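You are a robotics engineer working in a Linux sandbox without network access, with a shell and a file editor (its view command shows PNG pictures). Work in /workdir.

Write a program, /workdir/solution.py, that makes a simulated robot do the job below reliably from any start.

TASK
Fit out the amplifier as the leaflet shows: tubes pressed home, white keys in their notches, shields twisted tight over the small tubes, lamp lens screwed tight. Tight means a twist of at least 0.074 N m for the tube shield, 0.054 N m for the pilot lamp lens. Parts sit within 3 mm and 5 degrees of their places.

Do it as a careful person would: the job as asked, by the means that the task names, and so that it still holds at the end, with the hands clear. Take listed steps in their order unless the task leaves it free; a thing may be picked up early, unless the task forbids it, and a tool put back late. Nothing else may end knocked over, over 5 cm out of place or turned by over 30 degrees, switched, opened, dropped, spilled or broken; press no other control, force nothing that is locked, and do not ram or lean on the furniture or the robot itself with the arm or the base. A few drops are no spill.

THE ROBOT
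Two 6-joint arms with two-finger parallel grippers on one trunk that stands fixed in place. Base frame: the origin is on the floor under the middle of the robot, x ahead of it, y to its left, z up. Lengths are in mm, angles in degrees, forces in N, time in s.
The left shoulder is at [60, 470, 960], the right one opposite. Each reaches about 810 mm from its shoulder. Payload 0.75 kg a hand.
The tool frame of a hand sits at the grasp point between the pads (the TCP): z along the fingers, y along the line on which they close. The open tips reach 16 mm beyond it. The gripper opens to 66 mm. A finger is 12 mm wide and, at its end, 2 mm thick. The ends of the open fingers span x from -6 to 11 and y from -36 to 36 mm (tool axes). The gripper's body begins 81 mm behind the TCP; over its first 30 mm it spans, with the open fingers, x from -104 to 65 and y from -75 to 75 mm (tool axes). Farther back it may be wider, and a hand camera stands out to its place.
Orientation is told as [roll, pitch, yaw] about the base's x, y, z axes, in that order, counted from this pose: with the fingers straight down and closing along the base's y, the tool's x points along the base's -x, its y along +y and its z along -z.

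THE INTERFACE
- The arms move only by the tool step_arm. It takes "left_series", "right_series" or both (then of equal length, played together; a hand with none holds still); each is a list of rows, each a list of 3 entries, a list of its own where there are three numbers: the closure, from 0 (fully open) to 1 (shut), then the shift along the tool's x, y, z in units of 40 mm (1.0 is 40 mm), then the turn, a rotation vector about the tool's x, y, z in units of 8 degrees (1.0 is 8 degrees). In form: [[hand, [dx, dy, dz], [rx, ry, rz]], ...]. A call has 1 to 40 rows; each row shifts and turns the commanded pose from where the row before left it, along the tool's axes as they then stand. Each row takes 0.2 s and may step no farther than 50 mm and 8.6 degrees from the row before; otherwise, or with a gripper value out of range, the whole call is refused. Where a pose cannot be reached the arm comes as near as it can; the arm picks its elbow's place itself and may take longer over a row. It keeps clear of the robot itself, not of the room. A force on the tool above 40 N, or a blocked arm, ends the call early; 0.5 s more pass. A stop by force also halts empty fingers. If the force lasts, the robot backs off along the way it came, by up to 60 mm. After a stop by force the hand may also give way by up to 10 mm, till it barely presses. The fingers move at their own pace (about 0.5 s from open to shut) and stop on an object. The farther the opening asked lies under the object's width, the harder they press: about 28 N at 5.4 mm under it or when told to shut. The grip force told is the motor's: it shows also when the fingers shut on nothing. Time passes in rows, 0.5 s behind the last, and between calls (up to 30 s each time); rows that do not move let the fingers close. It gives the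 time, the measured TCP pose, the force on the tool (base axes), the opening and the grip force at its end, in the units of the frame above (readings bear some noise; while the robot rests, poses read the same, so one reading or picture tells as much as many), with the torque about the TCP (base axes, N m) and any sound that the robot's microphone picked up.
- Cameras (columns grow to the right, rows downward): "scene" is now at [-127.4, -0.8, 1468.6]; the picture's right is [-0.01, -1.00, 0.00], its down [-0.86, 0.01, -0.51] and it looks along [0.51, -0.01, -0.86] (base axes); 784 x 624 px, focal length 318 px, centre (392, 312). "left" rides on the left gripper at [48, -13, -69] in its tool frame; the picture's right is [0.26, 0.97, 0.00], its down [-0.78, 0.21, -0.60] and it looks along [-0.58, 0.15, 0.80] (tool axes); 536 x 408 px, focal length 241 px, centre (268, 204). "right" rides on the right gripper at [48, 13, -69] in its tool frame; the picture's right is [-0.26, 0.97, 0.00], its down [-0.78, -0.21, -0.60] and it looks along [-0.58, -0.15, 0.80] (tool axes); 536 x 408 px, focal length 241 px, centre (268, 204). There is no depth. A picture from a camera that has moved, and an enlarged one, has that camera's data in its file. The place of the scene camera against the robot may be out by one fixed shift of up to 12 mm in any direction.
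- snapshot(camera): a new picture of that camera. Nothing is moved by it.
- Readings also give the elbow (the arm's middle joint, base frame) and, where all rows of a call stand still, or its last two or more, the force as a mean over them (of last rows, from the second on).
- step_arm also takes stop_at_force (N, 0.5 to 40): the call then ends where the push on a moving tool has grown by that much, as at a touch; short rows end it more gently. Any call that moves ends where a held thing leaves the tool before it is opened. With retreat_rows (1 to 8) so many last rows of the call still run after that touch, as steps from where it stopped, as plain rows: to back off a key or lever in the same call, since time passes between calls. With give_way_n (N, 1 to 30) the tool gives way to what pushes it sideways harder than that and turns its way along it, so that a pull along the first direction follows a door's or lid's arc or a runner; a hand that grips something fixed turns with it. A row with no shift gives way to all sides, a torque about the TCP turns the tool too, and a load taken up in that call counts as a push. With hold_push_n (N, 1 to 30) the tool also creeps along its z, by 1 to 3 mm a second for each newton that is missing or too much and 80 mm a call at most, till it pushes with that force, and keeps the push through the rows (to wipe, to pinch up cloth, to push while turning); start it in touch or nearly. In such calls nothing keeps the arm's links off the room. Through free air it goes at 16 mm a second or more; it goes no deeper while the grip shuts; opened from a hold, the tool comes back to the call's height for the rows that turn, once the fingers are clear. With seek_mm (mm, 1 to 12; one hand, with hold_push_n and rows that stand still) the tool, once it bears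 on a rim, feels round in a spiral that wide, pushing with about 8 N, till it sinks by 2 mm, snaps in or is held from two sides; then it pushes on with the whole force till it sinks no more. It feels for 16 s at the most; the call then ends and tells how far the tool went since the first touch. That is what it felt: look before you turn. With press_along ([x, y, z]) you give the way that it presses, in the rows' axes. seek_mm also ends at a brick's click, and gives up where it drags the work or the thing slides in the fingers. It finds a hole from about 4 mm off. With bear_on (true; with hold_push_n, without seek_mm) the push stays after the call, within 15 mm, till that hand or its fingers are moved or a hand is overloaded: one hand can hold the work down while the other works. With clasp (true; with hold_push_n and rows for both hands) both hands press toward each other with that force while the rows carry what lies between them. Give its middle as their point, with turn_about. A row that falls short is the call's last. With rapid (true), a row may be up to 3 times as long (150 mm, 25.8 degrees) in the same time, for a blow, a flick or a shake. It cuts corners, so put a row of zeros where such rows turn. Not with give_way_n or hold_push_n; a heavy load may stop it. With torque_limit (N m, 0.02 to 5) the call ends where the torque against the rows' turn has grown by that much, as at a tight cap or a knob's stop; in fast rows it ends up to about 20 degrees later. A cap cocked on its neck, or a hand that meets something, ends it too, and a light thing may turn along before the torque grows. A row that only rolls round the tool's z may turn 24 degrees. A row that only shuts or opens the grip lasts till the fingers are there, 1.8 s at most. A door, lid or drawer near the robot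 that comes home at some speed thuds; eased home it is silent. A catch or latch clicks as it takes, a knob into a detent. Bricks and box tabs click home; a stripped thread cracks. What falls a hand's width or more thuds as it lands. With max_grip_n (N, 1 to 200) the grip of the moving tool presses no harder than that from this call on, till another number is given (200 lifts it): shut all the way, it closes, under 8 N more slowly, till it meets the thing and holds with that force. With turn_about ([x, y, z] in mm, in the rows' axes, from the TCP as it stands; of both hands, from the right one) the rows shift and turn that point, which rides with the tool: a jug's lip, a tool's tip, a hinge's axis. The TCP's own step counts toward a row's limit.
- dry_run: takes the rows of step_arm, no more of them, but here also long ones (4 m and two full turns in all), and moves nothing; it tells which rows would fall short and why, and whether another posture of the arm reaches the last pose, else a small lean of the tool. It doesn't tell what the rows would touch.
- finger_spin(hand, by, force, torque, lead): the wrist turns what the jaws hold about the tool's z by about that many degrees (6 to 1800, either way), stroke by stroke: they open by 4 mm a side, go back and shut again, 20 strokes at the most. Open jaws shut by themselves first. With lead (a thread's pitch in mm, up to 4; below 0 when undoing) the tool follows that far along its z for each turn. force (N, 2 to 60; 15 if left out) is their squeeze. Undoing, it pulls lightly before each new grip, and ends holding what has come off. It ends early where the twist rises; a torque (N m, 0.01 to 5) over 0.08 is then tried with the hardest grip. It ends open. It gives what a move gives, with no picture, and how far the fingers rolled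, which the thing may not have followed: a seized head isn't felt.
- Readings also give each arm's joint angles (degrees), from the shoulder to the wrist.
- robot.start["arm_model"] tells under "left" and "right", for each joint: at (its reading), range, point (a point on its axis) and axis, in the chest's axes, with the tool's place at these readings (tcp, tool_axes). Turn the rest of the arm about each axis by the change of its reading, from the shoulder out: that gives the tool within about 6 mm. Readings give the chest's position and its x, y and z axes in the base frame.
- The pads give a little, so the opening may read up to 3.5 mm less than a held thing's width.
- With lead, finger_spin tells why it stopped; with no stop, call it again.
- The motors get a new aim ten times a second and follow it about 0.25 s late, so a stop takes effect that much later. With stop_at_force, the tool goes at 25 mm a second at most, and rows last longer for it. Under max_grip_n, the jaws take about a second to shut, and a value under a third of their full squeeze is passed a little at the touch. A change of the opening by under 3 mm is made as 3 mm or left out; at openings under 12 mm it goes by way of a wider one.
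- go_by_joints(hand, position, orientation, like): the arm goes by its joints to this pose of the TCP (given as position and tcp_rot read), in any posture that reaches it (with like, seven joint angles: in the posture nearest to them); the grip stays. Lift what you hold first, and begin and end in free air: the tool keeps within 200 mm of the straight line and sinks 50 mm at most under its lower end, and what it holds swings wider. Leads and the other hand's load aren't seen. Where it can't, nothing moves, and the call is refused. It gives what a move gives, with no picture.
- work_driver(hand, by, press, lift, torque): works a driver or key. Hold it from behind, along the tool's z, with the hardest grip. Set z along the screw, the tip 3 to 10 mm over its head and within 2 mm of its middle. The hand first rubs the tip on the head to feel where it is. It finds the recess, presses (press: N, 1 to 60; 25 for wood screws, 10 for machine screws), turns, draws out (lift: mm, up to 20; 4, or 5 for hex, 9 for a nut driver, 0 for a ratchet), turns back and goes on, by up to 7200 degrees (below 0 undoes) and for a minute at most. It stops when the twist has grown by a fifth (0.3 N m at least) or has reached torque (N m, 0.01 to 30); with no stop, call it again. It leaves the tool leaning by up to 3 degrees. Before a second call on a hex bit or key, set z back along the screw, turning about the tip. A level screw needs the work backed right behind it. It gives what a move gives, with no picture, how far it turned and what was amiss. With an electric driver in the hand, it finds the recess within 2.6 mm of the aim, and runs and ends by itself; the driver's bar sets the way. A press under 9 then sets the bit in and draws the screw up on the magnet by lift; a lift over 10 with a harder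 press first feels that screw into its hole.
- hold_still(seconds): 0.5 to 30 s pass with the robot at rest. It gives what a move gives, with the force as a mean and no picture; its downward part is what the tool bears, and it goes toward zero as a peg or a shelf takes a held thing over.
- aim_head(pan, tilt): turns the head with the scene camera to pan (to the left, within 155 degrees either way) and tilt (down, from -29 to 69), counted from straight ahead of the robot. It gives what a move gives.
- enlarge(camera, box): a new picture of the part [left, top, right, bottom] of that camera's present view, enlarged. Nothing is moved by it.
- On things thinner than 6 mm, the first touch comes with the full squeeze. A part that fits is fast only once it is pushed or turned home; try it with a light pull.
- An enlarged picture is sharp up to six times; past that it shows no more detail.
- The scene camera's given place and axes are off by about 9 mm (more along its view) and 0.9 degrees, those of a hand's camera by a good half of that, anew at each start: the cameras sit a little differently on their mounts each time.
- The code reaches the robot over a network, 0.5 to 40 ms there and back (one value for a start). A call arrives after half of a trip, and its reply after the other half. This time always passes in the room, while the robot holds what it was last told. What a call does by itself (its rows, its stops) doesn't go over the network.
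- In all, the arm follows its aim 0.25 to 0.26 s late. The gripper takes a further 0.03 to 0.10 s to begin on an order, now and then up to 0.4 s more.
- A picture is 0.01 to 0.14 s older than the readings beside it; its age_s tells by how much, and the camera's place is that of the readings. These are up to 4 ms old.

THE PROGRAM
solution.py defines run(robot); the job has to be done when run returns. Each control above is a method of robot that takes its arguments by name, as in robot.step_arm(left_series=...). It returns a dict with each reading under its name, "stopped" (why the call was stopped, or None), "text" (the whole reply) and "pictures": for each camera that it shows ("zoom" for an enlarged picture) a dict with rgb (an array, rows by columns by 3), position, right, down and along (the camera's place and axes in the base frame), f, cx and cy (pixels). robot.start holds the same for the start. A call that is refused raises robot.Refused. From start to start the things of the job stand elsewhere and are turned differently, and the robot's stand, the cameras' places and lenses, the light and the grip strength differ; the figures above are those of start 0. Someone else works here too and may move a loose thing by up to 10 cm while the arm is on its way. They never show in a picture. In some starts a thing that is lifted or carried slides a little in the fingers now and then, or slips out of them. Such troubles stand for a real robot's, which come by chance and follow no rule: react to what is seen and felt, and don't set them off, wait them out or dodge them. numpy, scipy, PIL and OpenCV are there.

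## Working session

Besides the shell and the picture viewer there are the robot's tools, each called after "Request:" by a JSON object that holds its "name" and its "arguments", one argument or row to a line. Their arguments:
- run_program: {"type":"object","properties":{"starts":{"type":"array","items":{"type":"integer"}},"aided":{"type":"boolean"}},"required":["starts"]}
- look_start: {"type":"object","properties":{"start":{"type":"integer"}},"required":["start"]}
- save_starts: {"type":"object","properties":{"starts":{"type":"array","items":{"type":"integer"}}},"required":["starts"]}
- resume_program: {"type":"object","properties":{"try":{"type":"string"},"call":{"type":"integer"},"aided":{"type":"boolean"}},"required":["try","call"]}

Start 0 reads:
t: 0.0
left_position: [337.8, 107.6, 1033.3]
left_tcp_rot: [0.6, 0.4, -0.1]
left_wrist_force: [-0.7, 0.3, 0.7]
left_wrist_torque: [0.02, 0.03, 0.01]
left_width: 66.0
left_gripper_force: 0.1
left_joint angles: [52.6, 20.1, 0.0, 67.6, 0.0, 93.0, 52.5]
left_elbow: [156.9, 344.1, 1221.0]
right_position: [324.0, -717.7, 977.3]
right_tcp_rot: [1.4, 1.5, 0.0]
right_wrist_force: [-0.7, -0.2, -0.4]
right_wrist_torque: [0.02, -0.01, 0.01]
right_width: 66.0
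right_gripper_force: 0.0
right_joint angles: [-43.1, 3.9, 0.0, 101.3, -0.1, 76.9, -43.1]
right_elbow: [118.1, -524.0, 1254.9]
chest position: [0.1, 0.1, 960.0]
chest axes: [[1.0, -0.0004, 0.0], [0.0004, 1.0, 0.0], [0.0, 0.0, 1.0]]
head pan, tilt: [-0.7, 59.7]
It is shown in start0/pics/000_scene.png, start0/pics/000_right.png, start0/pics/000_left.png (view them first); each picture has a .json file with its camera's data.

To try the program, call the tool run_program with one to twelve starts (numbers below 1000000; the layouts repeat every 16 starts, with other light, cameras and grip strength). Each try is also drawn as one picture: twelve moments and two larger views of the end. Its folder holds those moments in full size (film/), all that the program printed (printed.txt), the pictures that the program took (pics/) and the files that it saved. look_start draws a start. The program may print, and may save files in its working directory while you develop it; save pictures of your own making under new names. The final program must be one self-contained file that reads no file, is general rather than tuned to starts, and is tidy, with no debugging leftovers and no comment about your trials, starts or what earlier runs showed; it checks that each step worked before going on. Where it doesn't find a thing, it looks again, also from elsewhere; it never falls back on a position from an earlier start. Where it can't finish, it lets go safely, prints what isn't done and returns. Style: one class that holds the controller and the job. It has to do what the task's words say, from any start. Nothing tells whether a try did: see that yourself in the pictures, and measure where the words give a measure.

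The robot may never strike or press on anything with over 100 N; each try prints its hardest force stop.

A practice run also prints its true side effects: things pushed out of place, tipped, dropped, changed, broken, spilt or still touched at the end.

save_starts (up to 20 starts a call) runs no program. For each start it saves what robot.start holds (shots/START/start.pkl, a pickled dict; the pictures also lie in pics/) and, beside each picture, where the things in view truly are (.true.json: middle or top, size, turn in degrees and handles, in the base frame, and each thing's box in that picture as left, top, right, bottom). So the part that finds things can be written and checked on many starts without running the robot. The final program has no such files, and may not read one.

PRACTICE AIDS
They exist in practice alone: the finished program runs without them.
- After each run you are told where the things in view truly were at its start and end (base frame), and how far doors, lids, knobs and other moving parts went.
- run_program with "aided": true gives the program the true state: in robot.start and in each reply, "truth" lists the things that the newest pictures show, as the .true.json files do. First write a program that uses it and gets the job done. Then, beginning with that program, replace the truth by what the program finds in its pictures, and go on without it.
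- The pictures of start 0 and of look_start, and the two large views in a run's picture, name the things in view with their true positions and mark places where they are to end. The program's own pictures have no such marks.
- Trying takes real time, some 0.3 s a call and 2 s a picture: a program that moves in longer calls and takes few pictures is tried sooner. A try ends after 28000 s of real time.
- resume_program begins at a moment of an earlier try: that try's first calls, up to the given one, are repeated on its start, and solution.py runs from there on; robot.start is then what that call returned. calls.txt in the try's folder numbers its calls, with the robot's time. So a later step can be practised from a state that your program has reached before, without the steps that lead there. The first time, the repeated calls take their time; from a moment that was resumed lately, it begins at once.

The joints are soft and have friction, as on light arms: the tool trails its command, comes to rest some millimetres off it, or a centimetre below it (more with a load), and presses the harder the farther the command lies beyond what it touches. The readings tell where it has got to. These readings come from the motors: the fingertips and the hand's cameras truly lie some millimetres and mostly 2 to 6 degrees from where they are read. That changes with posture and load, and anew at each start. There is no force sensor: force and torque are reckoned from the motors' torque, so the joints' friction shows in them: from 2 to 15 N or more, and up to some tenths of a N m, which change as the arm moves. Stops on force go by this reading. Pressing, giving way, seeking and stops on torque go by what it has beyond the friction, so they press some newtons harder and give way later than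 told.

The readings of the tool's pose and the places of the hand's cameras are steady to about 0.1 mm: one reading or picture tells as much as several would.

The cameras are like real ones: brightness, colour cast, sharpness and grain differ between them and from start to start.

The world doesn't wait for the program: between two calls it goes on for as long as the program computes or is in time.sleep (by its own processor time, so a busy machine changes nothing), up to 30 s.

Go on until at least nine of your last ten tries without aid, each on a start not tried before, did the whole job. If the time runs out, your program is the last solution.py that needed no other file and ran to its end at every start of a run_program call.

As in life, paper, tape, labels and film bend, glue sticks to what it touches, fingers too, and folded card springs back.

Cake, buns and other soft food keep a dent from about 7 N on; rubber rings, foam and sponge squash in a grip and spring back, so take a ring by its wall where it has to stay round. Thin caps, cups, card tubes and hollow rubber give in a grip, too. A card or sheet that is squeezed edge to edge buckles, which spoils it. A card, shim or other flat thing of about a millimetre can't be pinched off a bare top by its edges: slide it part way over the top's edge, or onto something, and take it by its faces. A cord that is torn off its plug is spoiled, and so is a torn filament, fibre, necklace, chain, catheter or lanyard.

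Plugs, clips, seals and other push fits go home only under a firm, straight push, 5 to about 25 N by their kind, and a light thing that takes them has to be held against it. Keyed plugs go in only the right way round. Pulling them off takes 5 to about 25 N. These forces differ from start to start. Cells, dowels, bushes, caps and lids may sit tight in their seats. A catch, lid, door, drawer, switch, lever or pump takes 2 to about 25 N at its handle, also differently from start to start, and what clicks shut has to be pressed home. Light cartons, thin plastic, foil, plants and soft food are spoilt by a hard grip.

```bash
cd /workdir; ls -laR . | head -50; cat start0/pics/*.json; nproc; free -g; python3 -V
```

```text
.:
total 16
drwxr-xr-x  4 agent agent 4096 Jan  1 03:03 .
drwxr-xr-x 22 root  root  4096 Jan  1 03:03 ..
drwxr-xr-x  2 agent agent 4096 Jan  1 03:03 pics
drwxr-xr-x  3 agent agent 4096 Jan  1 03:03 start0

./pics:
total 8
drwxr-xr-x 2 agent agent 4096 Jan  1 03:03 .
drwxr-xr-x 4 agent agent 4096 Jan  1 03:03 ..

./start0:
total 12
drwxr-xr-x 3 agent agent 4096 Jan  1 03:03 .
drwxr-xr-x 4 agent agent 4096 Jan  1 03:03 ..
drwxr-xr-x 2 agent agent 4096 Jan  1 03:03 pics

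./start0/pics:
total 1168
drwxr-xr-x 2 agent agent   4096 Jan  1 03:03 .
drwxr-xr-x 3 agent agent   4096 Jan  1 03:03 ..
-rw-r--r-- 1 agent agent    194 Jan  1  1970 000_left.json
-rw-r--r-- 1 agent agent 269181 Jan  1  1970 000_left.png
-rw-r--r-- 1 agent agent    198 Jan  1  1970 000_right.json
-rw-r--r-- 1 agent agent 318637 Jan  1  1970 000_right.png
-rw-r--r-- 1 agent agent    194 Jan  1  1970 000_scene.json
-rw-r--r-- 1 agent agent 585360 Jan  1  1970 000_scene.png
{"position": [289.6, 94.0, 1103.3], "right": [-0.2549, 0.9669, 0.0109], "down": [0.7802, 0.1991, 0.5929], "along": [0.5712, 0.1597, -0.8051], "f": 240.9, "cx": 268.0, "cy": 204.0, "age_s": 0.04}{"position": [277.8, -707.1, 1047.7], "right": [0.2568, 0.9663, 0.0159], "down": [0.7912, -0.2196, 0.5709], "along": [0.5551, -0.1341, -0.8209], "f": 240.9, "cx": 268.0, "cy": 204.0, "age_s": 0.035}{"position": [-127.4, -0.8, 1468.6], "right": [-0.0119, -0.9999, 0.0], "down": [-0.863, 0.0102, -0.5051], "along": [0.5051, -0.006, -0.863], "f": 317.8, "cx": 392.0, "cy": 312.0, "age_s": 0.026}2
               total        used        free      shared  buff/cache   available
Mem:               3           0           3           0           0           3
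Swap:              0           0           0
Python 3.13.15
```

View /workdir/start0/pics/000_scene.png

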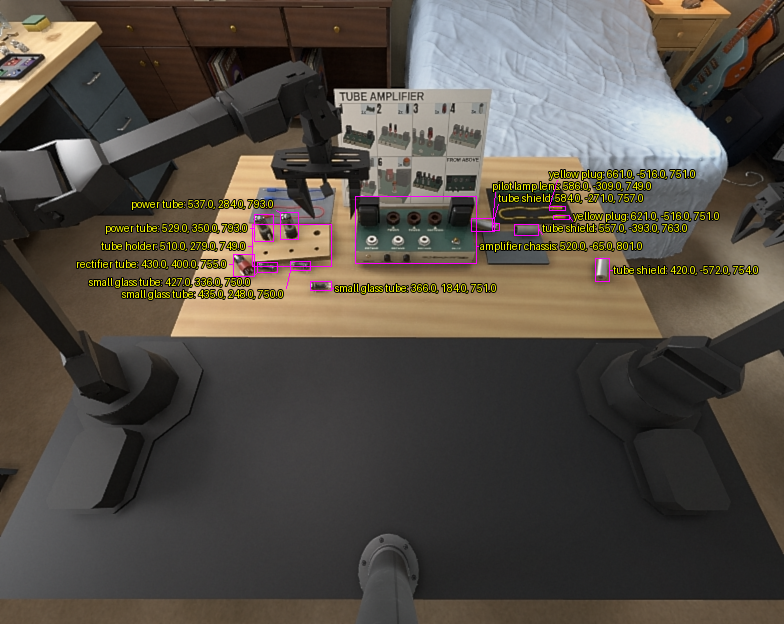

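View /workdir/start0/pics/000_right.png

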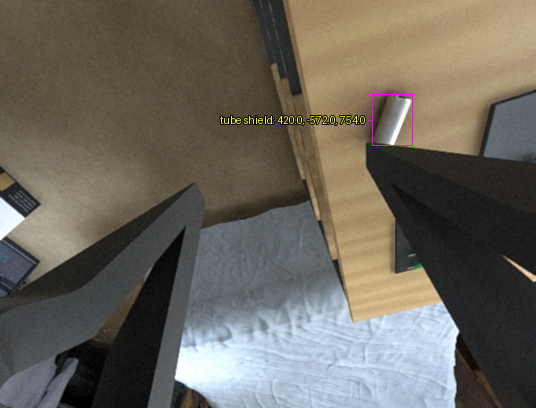

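View /workdir/start0/pics/000_left.png

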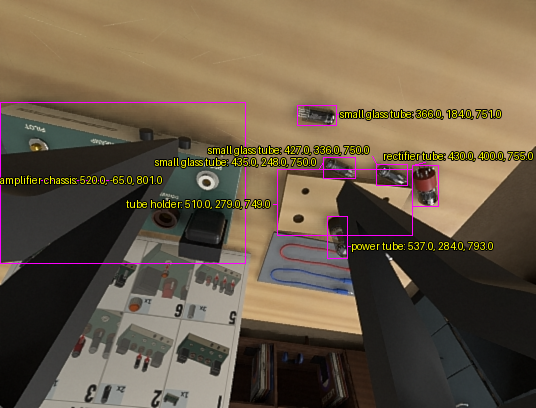

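Request:
{"name": "save_starts", "arguments": {
  "starts": [0,1,2,3,4,5,6,7,8,9,10,11,12,13,14,15]
}}

```text
shots/0: start.pkl, pics/000_scene.true.json, pics/000_right.true.json, pics/000_left.true.json
shots/1: start.pkl, pics/000_scene.true.json, pics/000_right.true.json, pics/000_left.true.json
shots/2: start.pkl, pics/000_scene.true.json, pics/000_right.true.json, pics/000_left.true.json
shots/3: start.pkl, pics/000_scene.true.json, pics/000_right.true.json, pics/000_left.true.json
shots/4: start.pkl, pics/000_scene.true.json, pics/000_right.true.json, pics/000_left.true.json
shots/5: start.pkl, pics/000_scene.true.json, pics/000_right.true.json, pics/000_left.true.json
shots/6: start.pkl, pics/000_scene.true.json, pics/000_right.true.json, pics/000_left.true.json
shots/7: start.pkl, pics/000_scene.true.json, pics/000_right.true.json, pics/000_left.true.json
shots/8: start.pkl, pics/000_scene.true.json, pics/000_right.true.json, pics/000_left.true.json
shots/9: start.pkl, pics/000_scene.true.json, pics/000_right.true.json, pics/000_left.true.json
shots/10: start.pkl, pics/000_scene.true.json, pics/000_right.true.json, pics/000_left.true.json
shots/11: start.pkl, pics/000_scene.true.json, pics/000_right.true.json, pics/000_left.true.json
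shots/12: start.pkl, pics/000_scene.true.json, pics/000_right.true.json, pics/000_left.true.json
shots/13: start.pkl, pics/000_scene.true.json, pics/000_right.true.json, pics/000_left.true.json
shots/14: start.pkl, pics/000_scene.true.json, pics/000_right.true.json, pics/000_left.true.json
shots/15: start.pkl, pics/000_scene.true.json, pics/000_right.true.json, pics/000_left.true.json
```

```bash
cd /workdir; ls -R shots/0; cat shots/0/pics/000_scene.true.json; echo; python3 -c "
import pickle, pprint
s=pickle.load(open('shots/0/start.pkl','rb'))
for k,v in s.items():
    if k=='pictures':
        for c,p in v.items(): print(c,{a:(b if a!='rgb' else b.shape) for a,b in p.items()})
    else: print(k); pprint.pprint(v, width=200)
"; pip list 2>/dev/null; which gcc g++ cc clang
```

```text
shots/0:
pics
start.pkl

shots/0/pics:
000_left.json
000_left.png
000_left.true.json
000_right.json
000_right.png
000_right.true.json
000_scene.json
000_scene.png
000_scene.true.json
{"time_s": 0.0, "things": [{"name": "amplifier chassis", "centre": [520.0, -65.0, 801.0], "size": [320.0, 172.0, 123.0], "yaw": -90.0, "tilt": 0, "foot_top_z": [740.0, 863.0], "box": [355, 196, 476, 263]}, {"name": "power tube", "centre": [529.0, 350.0, 793.0], "size": [32.0, 36.0, 88.0], "yaw": -44.0, "tilt": 0, "foot_top_z": [748.0, 837.0], "box": [254, 214, 273, 241]}, {"name": "power tube", "centre": [537.0, 284.0, 793.0], "size": [32.0, 36.0, 88.0], "yaw": -139.0, "tilt": 0, "foot_top_z": [748.0, 837.0], "box": [280, 212, 298, 239]}, {"name": "rectifier tube", "centre": [430.0, 400.0, 755.0], "size": [32.0, 36.0, 76.0], "yaw": 128.0, "tilt": 92, "foot_top_z": [731.0, 778.0], "box": [233, 254, 254, 276]}, {"name": "small glass tube", "centre": [427.0, 336.0, 750.0], "size": [21.0, 21.0, 54.0], "yaw": 78.0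, "tilt": 90, "foot_top_z": [740.0, 761.0], "box": [257, 262, 277, 272]}, {"name": "small glass tube", "centre": [366.0, 184.0, 751.0], "size": [21.0, 21.0, 54.0], "yaw": -176.0, "tilt": 90, "foot_top_z": [736.0, 765.0], "box": [310, 281, 331, 290]}, {"name": "small glass tube", "centre": [435.0, 248.0, 750.0], "size": [21.0, 21.0, 54.0], "yaw": 168.0, "tilt": 90, "foot_top_z": [737.0, 763.0], "box": [290, 261, 310, 270]}, {"name": "tube shield", "centre": [584.0, -271.0, 757.0], "size": [27.0, 27.0, 60.0], "yaw": -18.0, "tilt": 97, "foot_top_z": [734.0, 780.0], "box": [471, 218, 494, 231]}, {"name": "tube shield", "centre": [420.0, -572.0, 754.0], "size": [27.0, 27.0, 60.0], "yaw": 67.0, "tilt": 90, "foot_top_z": [735.0, 772.0], "box": [595, 258, 609, 281]}, {"name": "tube shield", "centre": [557.0, -393.0, 763.0], "size": [27.0, 27.0, 60.0], "yaw": -175.0, "tilt": 90, "foot_top_z": [745.0, 781.0], "box": [514, 224, 538, 235]}, {"name": "pilot lamp lens", "centre": [586.0, -309.0, 749.0], "size": [19.0, 19.0, 18.0], "yaw": 128.0, "tilt": 90, "foot_top_z": [737.0, 761.0], "box": [492, 223, 499, 230]}, {"name": "tube holder", "centre": [510.0, 279.0, 749.0], "size": [210.0, 120.0, 19.0], "yaw": -84.0, "tilt": 0, "foot_top_z": [740.0, 759.0], "box": [252, 224, 331, 266]}, {"name": "yellow plug", "centre": [621.0, -516.0, 751.0], "size": [12.0, 12.0, 50.0], "yaw": 0.0, "tilt": 90, "foot_top_z": [743.0, 759.0], "box": [553, 215, 569, 219]}, {"name": "yellow plug", "centre": [661.0, -516.0, 751.0], "size": [12.0, 12.0, 50.0], "yaw": 0.0, "tilt": 90, "foot_top_z": [743.0, 759.0], "box": [549, 206, 565, 210]}]}
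stopped
None
text
('t: 0.0\n'
 'left_position: [337.8, 107.6, 1033.3]\n'
 'left_tcp_rot: [0.6, 0.4, -0.1]\n'
 'left_wrist_force: [-0.7, 0.3, 0.7]\n'
 'left_wrist_torque: [0.02, 0.03, 0.01]\n'
 'left_width: 66.0\n'
 'left_gripper_force: 0.1\n'
 'left_joint angles: [52.6, 20.1, 0.0, 67.6, 0.0, 93.0, 52.5]\n'
 'left_elbow: [156.9, 344.1, 1221.0]\n'
 'right_position: [324.0, -717.7, 977.3]\n'
 'right_tcp_rot: [1.4, 1.5, 0.0]\n'
 'right_wrist_force: [-0.7, -0.2, -0.4]\n'
 'right_wrist_torque: [0.02, -0.01, 0.01]\n'
 'right_width: 66.0\n'
 'right_gripper_force: 0.0\n'
 'right_joint angles: [-43.1, 3.9, 0.0, 101.3, -0.1, 76.9, -43.1]\n'
 'right_elbow: [118.1, -524.0, 1254.9]\n'
 'chest position: [0.1, 0.1, 960.0]\n'
 'chest axes: [[1.0, -0.0004, 0.0], [0.0004, 1.0, 0.0], [0.0, 0.0, 1.0]]\n'
 'head pan, tilt: [-0.7, 59.7]')
t
0.0
left_position
[337.8, 107.6, 1033.3]
left_tcp_rot
[0.6, 0.4, -0.1]
left_wrist_force
[-0.7, 0.3, 0.7]
left_wrist_torque
[0.02, 0.03, 0.01]
left_width
66.0
left_gripper_force
0.1
left_joint angles
[52.6, 20.1, 0.0, 67.6, 0.0, 93.0, 52.5]
left_elbow
[156.9, 344.1, 1221.0]
right_position
[324.0, -717.7, 977.3]
right_tcp_rot
[1.4, 1.5, 0.0]
right_wrist_force
[-0.7, -0.2, -0.4]
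right_wrist_torque
[0.02, -0.01, 0.01]
right_width
66.0
right_gripper_force
0.0
right_joint angles
[-43.1, 3.9, 0.0, 101.3, -0.1, 76.9, -43.1]
right_elbow
[118.1, -524.0, 1254.9]
chest position
[0.1, 0.1, 960.0]
chest axes
[[1.0, -0.0004, 0.0], [0.0004, 1.0, 0.0], [0.0, 0.0, 1.0]]
head pan, tilt
[-0.7, 59.7]
scene {'position': array([-1.2740e+02, -8.0000e-01,  1.4686e+03]), 'right': array([-0.0119, -0.9999,  0.    ]), 'down': array([-0.863 ,  0.0102, -0.5051]), 'along': array([ 0.5051, -0.006 , -0.863 ]), 'f': 317.8, 'cx': 392.0, 'cy': 312.0, 'age_s': 0.026, 'rgb': (624, 784, 3)}
right {'position': array([ 277.8, -707.1, 1047.7]), 'right': array([0.2568, 0.9663, 0.0159]), 'down': array([ 0.7912, -0.2196,  0.5709]), 'along': array([ 0.5551, -0.1341, -0.8209]), 'f': 240.9, 'cx': 268.0, 'cy': 204.0, 'age_s': 0.035, 'rgb': (408, 536, 3)}
left {'position': array([ 289.6,   94. , 1103.3]), 'right': array([-0.2549,  0.9669,  0.0109]), 'down': array([0.7802, 0.1991, 0.5929]), 'along': array([ 0.5712,  0.1597, -0.8051]), 'f': 240.9, 'cx': 268.0, 'cy': 204.0, 'age_s': 0.04, 'rgb': (408, 536, 3)}
arm_model
{'left': {'at': [52.55, 20.12, 0.01, 67.63, -0.01, 92.96, 52.46],
          'axis': [[0.0, 0.0, -1.0], [0.7939, 0.608, 0.0], [0.0, 0.0, 0.0], [0.7939, 0.608, 0.0], [-0.6076, 0.7933, -0.0393], [0.7939, 0.608, 0.0001], [0.0075, -0.0099, 0.9999]],
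          'point': [[60.0, 470.0, -48.0], [60.0, 470.0, 0.0], [60.0, 470.0, 0.0], [156.7, 343.7, 261.2], [278.3, 185.0, 269.1], [339.0, 105.7, 273.0], [338.2, 106.7, 168.3]],
          'range': [[-175.0, 175.0], [-104.0, 70.0], [0.0, 0.0], [2.0, 178.0], [-175.0, 175.0], [-105.0, 126.0], [-175.0, 175.0]],
          'slides': [False, False, False, False, False, False, False],
          'tcp': [337.6, 107.7, 73.3],
          'tool_axes': [[-1.0, 0.0008, 0.0067], [0.0009, 1.0, 0.0099], [-0.0067, 0.0099, -0.9999]]},
 'right': {'at': [-43.12, 3.86, 0.0, 101.28, -0.05, 76.91, -43.12],
           'axis': [[0.0, 0.0, 1.0], [0.6835, 0.7299, 0.0], [0.0, 0.0, 0.0], [0.6835, 0.7299, 0.0], [0.7046, -0.6598, -0.2612], [0.6833, 0.7301, -0.0009], [-0.0267, 0.0238, -0.9994]],
           'point': [[60.0, -470.0, -48.1], [60.0, -470.0, 0.0], [60.0, -470.0, 0.0], [118.1, -524.4, 295.3], [259.0, -656.4, 243.1], [329.5, -722.3, 217.0], [326.7, -719.8, 112.3]],
           'range': [[-175.0, 175.0], [-104.0, 70.0], [0.0, 0.0], [2.0, 178.0], [-175.0, 175.0], [-105.0, 126.0], [-175.0, 175.0]],
           'slides': [False, False, False, False, False, False, False],
           'tcp': [324.2, -717.6, 17.3],
           'tool_axes': [[-0.9997, 0.0003, 0.026], [0.0009, 0.9997, 0.0238], [-0.0259, 0.0238, -0.9994]]}}which: no gcc in (/usr/local/sbin:/usr/local/bin:/usr/sbin:/usr/bin:/sbin:/bin)
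which: no g++ in (/usr/local/sbin:/usr/local/bin:/usr/sbin:/usr/bin:/sbin:/bin)
which: no cc in (/usr/local/sbin:/usr/local/bin:/usr/sbin:/usr/bin:/sbin:/bin)
which: no clang in (/usr/local/sbin:/usr/local/bin:/usr/sbin:/usr/bin:/sbin:/bin)
```

```bash
cd /workdir; mkdir -p tmp; python3 -c "
import pickle, json, numpy as np, cv2, scipy, PIL
print(np.__version__, cv2.__version__, scipy.__version__, PIL.__version__)
ims=[]
for i in range(16):
    s=pickle.load(open(f'shots/{i}/start.pkl','rb'))
    im=s['pictures']['scene']['rgb']
    c=im[60:360,130:680].copy()
    cv2.putText(c,str(i),(5,25),0,0.9,(255,0,0),2)
    ims.append(c)
    t=json.load(open(f'shots/{i}/pics/000_scene.true.json'))
    print('---',i, s['left_position'], s['right_position'], s['head pan, tilt'], s['pictures']['scene']['position'], s['pictures']['scene']['f'], s['chest position'])
    for th in t['things']: print('   ',th['name'],th['centre'],th['size'],th['yaw'],th['tilt'],th['foot_top_z'])
for k in range(2):
    m=np.vstack([np.hstack(ims[8*k+2*j:8*k+2*j+2]) for j in range(4)])
    cv2.imwrite(f'tmp/all{k}.png',cv2.resize(m[...,::-1],None,fx=1.4,fy=1.4,interpolation=cv2.INTER_CUBIC))
"; python3 -c "
import pkgutil
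print([m.name for m in pkgutil.iter_modules() if 'site-packages' in str(m.module_finder)])"
```

```text
2.3.5 4.12.0 1.16.1 12.3.0
--- 0 [337.8, 107.6, 1033.3] [324.0, -717.7, 977.3] [-0.7, 59.7] [-1.2740e+02 -8.0000e-01  1.4686e+03] 317.8 [0.1, 0.1, 960.0]
    amplifier chassis [520.0, -65.0, 801.0] [320.0, 172.0, 123.0] -90.0 0 [740.0, 863.0]
    power tube [529.0, 350.0, 793.0] [32.0, 36.0, 88.0] -44.0 0 [748.0, 837.0]
    power tube [537.0, 284.0, 793.0] [32.0, 36.0, 88.0] -139.0 0 [748.0, 837.0]
    rectifier tube [430.0, 400.0, 755.0] [32.0, 36.0, 76.0] 128.0 92 [731.0, 778.0]
    small glass tube [427.0, 336.0, 750.0] [21.0, 21.0, 54.0] 78.0 90 [740.0, 761.0]
    small glass tube [366.0, 184.0, 751.0] [21.0, 21.0, 54.0] -176.0 90 [736.0, 765.0]
    small glass tube [435.0, 248.0, 750.0] [21.0, 21.0, 54.0] 168.0 90 [737.0, 763.0]
    tube shield [584.0, -271.0, 757.0] [27.0, 27.0, 60.0] -18.0 97 [734.0, 780.0]
    tube shield [420.0, -572.0, 754.0] [27.0, 27.0, 60.0] 67.0 90 [735.0, 772.0]
    tube shield [557.0, -393.0, 763.0] [27.0, 27.0, 60.0] -175.0 90 [745.0, 781.0]
    pilot lamp lens [586.0, -309.0, 749.0] [19.0, 19.0, 18.0] 128.0 90 [737.0, 761.0]
    tube holder [510.0, 279.0, 749.0] [210.0, 120.0, 19.0] -84.0 0 [740.0, 759.0]
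    yellow plug [621.0, -516.0, 751.0] [12.0, 12.0, 50.0] 0.0 90 [743.0, 759.0]
    yellow plug [661.0, -516.0, 751.0] [12.0, 12.0, 50.0] 0.0 90 [743.0, 759.0]
--- 1 [334.6, 116.4, 988.2] [319.5, -152.7, 1060.0] [-2.1, 55.1] [-121.    -3.1 1475.1] 314.2 [0.2, -0.2, 959.9]
    amplifier chassis [520.0, -65.0, 801.0] [320.0, 172.0, 123.0] -90.0 0 [740.0, 863.0]
    power tube [531.0, 314.0, 793.0] [32.0, 36.0, 88.0] -50.0 0 [748.0, 837.0]
    power tube [411.0, 274.0, 754.0] [32.0, 36.0, 88.0] 166.0 92 [728.0, 780.0]
    rectifier tube [448.0, 124.0, 755.0] [32.0, 36.0, 76.0] 80.0 92 [735.0, 775.0]
    small glass tube [581.0, 233.0, 750.0] [21.0, 21.0, 54.0] -92.0 90 [740.0, 761.0]
    small glass tube [473.0, 245.0, 779.0] [21.0, 21.0, 54.0] -90.0 0 [752.0, 806.0]
    small glass tube [473.0, 370.0, 750.0] [21.0, 21.0, 54.0] -163.0 90 [740.0, 761.0]
    tube shield [463.0, -256.0, 759.0] [27.0, 27.0, 60.0] 134.0 102 [735.0, 783.0]
    tube shield [495.0, -456.0, 759.0] [27.0, 27.0, 60.0] -112.0 102 [740.0, 779.0]
    tube shield [322.0, -450.0, 754.0] [27.0, 27.0, 60.0] -176.0 90 [736.0, 772.0]
    pilot lamp lens [477.0, -320.0, 758.0] [19.0, 19.0, 18.0] 70.0 0 [749.0, 767.0]
    tube holder [505.0, 245.0, 749.0] [210.0, 120.0, 19.0] -90.0 0 [740.0, 759.0]
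    shield board [505.0, -355.0, 744.0] [170.0, 120.0, 9.0] -90.0 0 [740.0, 749.0]
['OpenGL', 'PIL', 'absl', 'etils', 'fsspec', 'glfw', 'importlib_resources', 'mujoco', 'numpy', 'scipy', 'typing_extensions', 'zipp']Traceback (most recent call last):
  File "<string>", line 13, in <module>
    for th in t['things']: print('   ',th['name'],th['centre'],th['size'],th['yaw'],th['tilt'],th['foot_top_z'])
                                                               ~~^^^^^^^^
KeyError: 'size'
```

```bash
cd /workdir; python3 -c "
import pickle, json, numpy as np, cv2, scipy, PIL
ims=[]
for i in range(16):
    s=pickle.load(open(f'shots/{i}/start.pkl','rb'))
    im=s['pictures']['scene']['rgb']
    c=im[60:360,130:680].copy()
    cv2.putText(c,str(i),(5,25),0,0.9,(255,0,0),2)
    ims.append(c)
    t=json.load(open(f'shots/{i}/pics/000_scene.true.json'))
    if i>0:
      print('---',i, s['left_position'], s['right_position'], s['head pan, tilt'], s['pictures']['scene']['position'], s['pictures']['scene']['f'], s['chest position'])
      for th in t['things']: print('   ',th['name'],*[v for k,v in th.items() if k not in('name','box','size','foot_top_z')])
for k in range(2):
    m=np.vstack([np.hstack(ims[8*k+2*j:8*k+2*j+2]) for j in range(4)])
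    cv2.imwrite(f'tmp/all{k}.png',cv2.resize(m[...,::-1],None,fx=1.4,fy=1.4,interpolation=cv2.INTER_CUBIC))
"
```

```text
--- 1 [334.6, 116.4, 988.2] [319.5, -152.7, 1060.0] [-2.1, 55.1] [-121.    -3.1 1475.1] 314.2 [0.2, -0.2, 959.9]
    amplifier chassis [520.0, -65.0, 801.0] -90.0 0
    power tube [531.0, 314.0, 793.0] -50.0 0
    power tube [411.0, 274.0, 754.0] 166.0 92
    rectifier tube [448.0, 124.0, 755.0] 80.0 92
    small glass tube [581.0, 233.0, 750.0] -92.0 90
    small glass tube [473.0, 245.0, 779.0] -90.0 0
    small glass tube [473.0, 370.0, 750.0] -163.0 90
    tube shield [463.0, -256.0, 759.0] 134.0 102
    tube shield [495.0, -456.0, 759.0] -112.0 102
    tube shield [322.0, -450.0, 754.0] -176.0 90
    pilot lamp lens [477.0, -320.0, 758.0] 70.0 0
    tube holder [505.0, 245.0, 749.0] -90.0 0
    shield board [505.0, -355.0, 744.0] -90.0 0
    red patch lead [642.0, 280.0, 748.0] [[627.0, 213.0, 747.0], [659.0, 215.0, 747.0], [661.0, 363.0, 751.0], [621.0, 363.0, 751.0]] 751.0
--- 2 [320.7, 150.2, 1018.6] [277.5, -84.4, 1053.0] [6.1, 54.7] [-120.8    9.3 1475.7] 363.9 [-0.0, -0.1, 960.1]
    amplifier chassis [520.0, -15.0, 801.0] -90.0 0
    power tube [532.0, 363.0, 793.0] -50.0 0
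    power tube [532.0, 296.0, 793.0] -145.0 0
    rectifier tube [531.0, 224.0, 787.0] -65.0 0
    small glass tube [447.0, 423.0, 750.0] 104.0 90
    small glass tube [473.0, 295.0, 779.0] -90.0 0
    small glass tube [464.0, 177.0, 750.0] -96.0 90
    tube shield [547.0, -315.0, 762.0] -108.0 91
    tube shield [474.0, -269.0, 763.0] -141.0 90
    tube shield [355.0, -186.0, 754.0] 141.0 90
    pilot lamp lens [488.0, -208.0, 749.0] -52.0 0
    tube holder [505.0, 295.0, 749.0] -90.0 0
    shield board [505.0, -305.0, 744.0] -90.0 0
--- 3 [312.3, 167.2, 1057.8] [342.6, -87.3, 987.1] [5.4, 50.2] [-114.8    8.7 1482.8] 353.5 [0.0, -0.0, 960.1]
    amplifier chassis [570.0, 35.0, 801.0] -90.0 0
    power tube [581.0, 414.0, 793.0] -50.0 0
    power tube [582.0, 347.0, 793.0] -145.0 0
    rectifier tube [582.0, 216.0, 779.0] 60.0 22
    small glass tube [523.0, 415.0, 779.0] -90.0 0
    small glass tube [481.0, 332.0, 750.0] 171.0 90
    small glass tube [527.0, 227.0, 750.0] -89.0 90
    tube shield [632.0, -193.0, 754.0] -18.0 90
    tube shield [503.0, -210.0, 762.0] 103.0 90
    tube shield [558.0, -245.0, 763.0] -115.0 90
    pilot lamp lens [530.0, -348.0, 758.0] 141.0 0
    shield board [544.0, -270.0, 744.0] -88.0 0
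    tube holder [555.0, 345.0, 749.0] -90.0 0
--- 4 [298.7, 190.7, 1097.2] [342.6, -89.5, 986.9] [6.8, 56.3] [-123.2   10.  1473.3] 316.3 [0.0, -0.1, 960.0]
    amplifier chassis [578.0, 38.0, 801.0] -91.0 0
    power tube [582.0, 413.0, 793.0] -50.0 0
    power tube [582.0, 346.0, 793.0] -145.0 0
    rectifier tube [581.0, 274.0, 787.0] -65.0 0
    small glass tube [482.0, 372.0, 750.0] 96.0 90
    small glass tube [484.0, 464.0, 750.0] 66.0 90
    small glass tube [480.0, 268.0, 750.0] -173.0 90
    tube shield [423.0, -424.0, 754.0] 35.0 90
    tube shield [505.0, -286.0, 762.0] -72.0 91
    tube shield [593.0, -203.0, 763.0] 2.0 90
    pilot lamp lens [517.0, -182.0, 758.0] 158.0 0
    shield board [552.0, -255.0, 744.0] -88.0 0
--- 5 [417.2, 305.3, 1059.0] [281.9, -67.4, 1068.5] [4.5, 51.8] [-116.6    7.2 1480.3] 342.6 [-0.1, -0.2, 960.1]
    amplifier chassis [570.0, 85.0, 801.0] -90.0 0
    power tube [575.0, 459.0, 793.0] -50.0 0
    power tube [575.0, 392.0, 793.0] -145.0 0
    rectifier tube [574.0, 320.0, 787.0] -65.0 0
    small glass tube [440.0, 505.0, 751.0] -33.0 90
    small glass tube [466.0, 436.0, 750.0] 135.0 90
    small glass tube [516.0, 321.0, 779.0] -90.0 0
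    tube shield [502.0, -131.0, 763.0] -100.0 90
    tube shield [579.0, -100.0, 754.0] 84.0 90
    tube shield [520.0, -280.0, 763.0] 70.0 90
    pilot lamp lens [618.0, -299.0, 749.0] -34.0 0
    tube holder [549.0, 391.0, 749.0] -90.0 0
    red patch lead [692.0, 430.0, 748.0] [[677.0, 362.0, 747.0], [710.0, 365.0, 747.0], [711.0, 513.0, 751.0], [671.0, 513.0, 751.0]] 751.0
    shield board [555.0, -205.0, 744.0] -90.0 0
--- 6 [322.1, 148.4, 1064.2] [267.7, -110.7, 1064.4] [-2.1, 36.8] [-100.2   -4.  1506.2] 293.9 [-0.1, -0.0, 960.1]
    amplifier chassis [570.0, -65.0, 801.0] -90.0 0
    power tube [582.0, 313.0, 793.0] -50.0 0
    power tube [582.0, 246.0, 793.0] -145.0 0
    rectifier tube [561.0, 116.0, 755.0] -96.0 92
    small glass tube [475.0, 224.0, 750.0] 158.0 90
    small glass tube [633.0, 145.0, 750.0] -111.0 90
    small glass tube [478.0, 172.0, 750.0] -100.0 90
    tube shield [537.0, -418.0, 763.0] 65.0 90
    tube shield [509.0, -258.0, 760.0] 40.0 104
    tube shield [626.0, -391.0, 761.0] -101.0 84
    pilot lamp lens [538.0, -384.0, 758.0] -173.0 0
    tube holder [555.0, 245.0, 749.0] -90.0 0
--- 7 [333.7, 706.8, 974.4] [320.9, -150.0, 1036.3] [-10.3, 56.5] [-124.1  -15.  1473.2] 298.7 [0.2, -0.0, 960.0]
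    amplifier chassis [570.0, -65.0, 801.0] -90.0 0
    power tube [582.0, 313.0, 793.0] -50.0 0
    power tube [582.0, 246.0, 793.0] -145.0 0
    rectifier tube [637.0, 171.0, 755.0] -17.0 92
    small glass tube [523.0, 315.0, 779.0] -90.0 0
    small glass tube [482.0, 335.0, 750.0] -9.0 90
    small glass tube [473.0, 200.0, 750.0] 146.0 90
    tube shield [480.0, -265.0, 753.0] 164.0 90
    tube shield [512.0, -346.0, 763.0] 59.0 90
    tube shield [622.0, -310.0, 761.0] -70.0 106
    pilot lamp lens [536.0, -396.0, 758.0] -149.0 0
    shield board [555.0, -355.0, 744.0] -90.0 0
--- 8 [338.9, 704.6, 1060.6] [324.7, -140.1, 1024.6] [0.2, 53.9] [-1.191e+02  4.000e-01  1.477e+03] 384.4 [-0.0, -0.0, 959.9]
    amplifier chassis [624.0, -67.0, 801.0] -90.0 0
    power tube [627.0, 317.0, 793.0] -49.0 0
    power tube [629.0, 250.0, 793.0] -144.0 0
    rectifier tube [630.0, 178.0, 787.0] -64.0 0
    small glass tube [569.0, 317.0, 779.0] -89.0 0
    small glass tube [570.0, 247.0, 779.0] -89.0 0
    small glass tube [526.0, 180.0, 750.0] 73.0 90
    tube shield [564.0, -351.0, 763.0] 107.0 90
    tube shield [611.0, -380.0, 763.0] 75.0 90
    tube shield [442.0, -409.0, 754.0] -175.0 90
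    pilot lamp lens [591.0, -444.0, 749.0] -76.0 0
    shield board [593.0, -346.0, 744.0] -94.0 0
--- 9 [384.9, 164.4, 987.8] [324.8, -141.6, 1055.5] [2.5, 46.7] [-110.2    4.2 1488.6] 304.8 [0.1, 0.0, 960.1]
    amplifier chassis [520.0, -15.0, 801.0] -90.0 0
    power tube [524.0, 380.0, 793.0] -47.0 0
    power tube [527.0, 313.0, 793.0] -142.0 0
    rectifier tube [529.0, 241.0, 787.0] -62.0 0
    small glass tube [389.0, 288.0, 750.0] -23.0 90
    small glass tube [468.0, 309.0, 779.0] -87.0 0
    small glass tube [418.0, 412.0, 750.0] 79.0 90
    tube shield [591.0, -253.0, 753.0] -15.0 90
    tube shield [478.0, -283.0, 763.0] 79.0 90
    tube shield [443.0, -355.0, 762.0] -57.0 89
    pilot lamp lens [487.0, -374.0, 758.0] 33.0 0
    tube holder [500.0, 310.0, 749.0] -87.0 0
    shield board [505.0, -305.0, 744.0] -90.0 0
    red patch lead [642.0, 330.0, 748.0] [[627.0, 263.0, 747.0], [659.0, 265.0, 747.0], [661.0, 413.0, 751.0], [621.0, 413.0, 751.0]] 751.0
    grey cable mat [680.0, 355.0, 742.0] -90.0 0
    red plug [621.0, 436.0, 751.0] 0.0 90
--- 10 [314.2, 163.6, 1063.5] [328.7, -131.8, 1032.9] [-3.7, 50.3] [-114.5   -6.  1482.7] 372.9 [-0.2, 0.0, 960.0]
    amplifier chassis [520.0, -15.0, 801.0] -90.0 0
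    power tube [488.0, 431.0, 754.0] 93.0 91
    power tube [532.0, 297.0, 793.0] -145.0 0
    rectifier tube [531.0, 224.0, 787.0] -65.0 0
    small glass tube [557.0, 411.0, 750.0] -91.0 90
    small glass tube [433.0, 182.0, 750.0] -17.0 90
    small glass tube [473.0, 225.0, 779.0] -90.0 0
    tube shield [578.0, -249.0, 753.0] 0.0 90
    tube shield [477.0, -208.0, 760.0] 53.0 103
    tube shield [452.0, -495.0, 754.0] -109.0 90
    pilot lamp lens [450.0, -286.0, 758.0] -139.0 0
    shield board [505.0, -305.0, 744.0] -90.0 0
    tube holder [505.0, 295.0, 749.0] -90.0 0
--- 11 [336.6, 109.5, 987.1] [314.5, -163.2, 1044.1] [-0.1, 42.2] [-1.0520e+02 -2.0000e-01  1.4965e+03] 400.4 [0.2, 0.1, 960.0]
    amplifier chassis [520.0, -65.0, 801.0] -90.0 0
    power tube [532.0, 313.0, 793.0] -50.0 0
    power tube [532.0, 246.0, 793.0] -145.0 0
    rectifier tube [585.0, 194.0, 755.0] 169.0 92
    small glass tube [473.0, 315.0, 779.0] -90.0 0
    small glass tube [473.0, 245.0, 779.0] -90.0 0
    small glass tube [407.0, 173.0, 751.0] 149.0 90
    tube shield [473.0, -290.0, 763.0] -48.0 90
    tube shield [578.0, -418.0, 753.0] 0.0 90
    tube shield [525.0, -290.0, 763.0] 161.0 90
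    pilot lamp lens [578.0, -268.0, 749.0] 27.0 0
    tube holder [505.0, 245.0, 749.0] -90.0 0
    shield board [505.0, -355.0, 744.0] -90.0 0
    red patch lead [642.0, 280.0, 748.0] [[627.0, 213.0, 747.0], [660.0, 215.0, 747.0], [661.0, 363.0, 751.0], [621.0, 363.0, 751.0]] 751.0
--- 12 [325.2, 140.1, 1008.9] [326.6, -135.7, 1061.2] [0.6, 42.9] [-1.0590e+02  1.0000e+00  1.4951e+03] 317.2 [0.0, 0.2, 960.0]
    amplifier chassis [530.0, -10.0, 801.0] -92.0 0
    power tube [465.0, 422.0, 755.0] -90.0 92
    power tube [529.0, 303.0, 793.0] -143.0 0
    rectifier tube [530.0, 231.0, 787.0] -63.0 0
    small glass tube [468.0, 370.0, 779.0] -88.0 0
    small glass tube [470.0, 300.0, 779.0] -88.0 0
    small glass tube [472.0, 230.0, 779.0] -88.0 0
    tube shield [439.0, -310.0, 763.0] 60.0 90
    tube shield [515.0, -384.0, 763.0] 73.0 90
    tube shield [495.0, -269.0, 763.0] -170.0 90
    pilot lamp lens [431.0, -239.0, 749.0] -132.0 0
    tube holder [502.0, 301.0, 749.0] -88.0 0
    shield board [496.0, -324.0, 744.0] -102.0 0
--- 13 [308.1, 174.3, 1072.3] [334.9, -114.9, 1010.7] [6.2, 37.3] [-101.2   11.6 1505.2] 359.2 [0.1, 0.0, 960.0]
    amplifier chassis [520.0, -15.0, 801.0] -90.0 0
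    power tube [463.0, 428.0, 755.0] 96.0 92
    power tube [583.0, 316.0, 756.0] -176.0 91
    rectifier tube [531.0, 224.0, 787.0] -65.0 0
    small glass tube [432.0, 190.0, 750.0] 23.0 90
    small glass tube [433.0, 326.0, 750.0] 6.0 90
    small glass tube [422.0, 271.0, 750.0] 134.0 90
    tube shield [468.0, -353.0, 763.0] -180.0 90
    tube shield [459.0, -241.0, 762.0] 65.0 89
    tube shield [572.0, -462.0, 754.0] -39.0 90
    pilot lamp lens [529.0, -259.0, 758.0] 85.0 0
    shield board [505.0, -305.0, 744.0] -90.0 0
    tube holder [505.0, 295.0, 749.0] -90.0 0
--- 14 [272.8, 98.2, 1069.5] [325.0, -140.2, 1050.6] [-12.3, 56.4] [-124.6  -17.9 1473.3] 302.1 [0.1, 0.1, 960.0]
    amplifier chassis [529.0, -54.0, 801.0] -92.0 0
    power tube [440.0, 366.0, 755.0] 93.0 92
    power tube [532.0, 247.0, 793.0] -145.0 0
    rectifier tube [531.0, 174.0, 787.0] -65.0 0
    small glass tube [473.0, 315.0, 779.0] -90.0 0
    small glass tube [421.0, 221.0, 750.0] 159.0 90
    small glass tube [473.0, 175.0, 779.0] -90.0 0
    tube shield [515.0, -389.0, 762.0] -146.0 91
    tube shield [431.0, -386.0, 762.0] -69.0 89
    tube shield [406.0, -288.0, 754.0] 177.0 90
    pilot lamp lens [580.0, -361.0, 749.0] 3.0 0
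    shield board [493.0, -323.0, 744.0] -93.0 0
    tube holder [505.0, 245.0, 749.0] -90.0 0
--- 15 [284.3, 212.0, 1116.2] [345.1, -78.1, 986.8] [-2.6, 56.1] [-122.3   -3.8 1473.6] 382.1 [0.1, -0.1, 960.1]
    amplifier chassis [570.0, 35.0, 801.0] -90.0 0
    power tube [523.0, 518.0, 754.0] 180.0 92
    power tube [582.0, 346.0, 793.0] -145.0 0
    rectifier tube [638.0, 238.0, 755.0] -22.0 92
    small glass tube [607.0, 528.0, 751.0] 91.0 90
    small glass tube [510.0, 213.0, 750.0] -90.0 90
    small glass tube [456.0, 308.0, 750.0] -144.0 90
    tube shield [483.0, -264.0, 761.0] -144.0 106
    tube shield [491.0, -322.0, 762.0] -36.0 89
    tube shield [546.0, -259.0, 763.0] 158.0 90
    pilot lamp lens [505.0, -213.0, 758.0] -59.0 0
    shield board [548.0, -266.0, 744.0] -91.0 0
```

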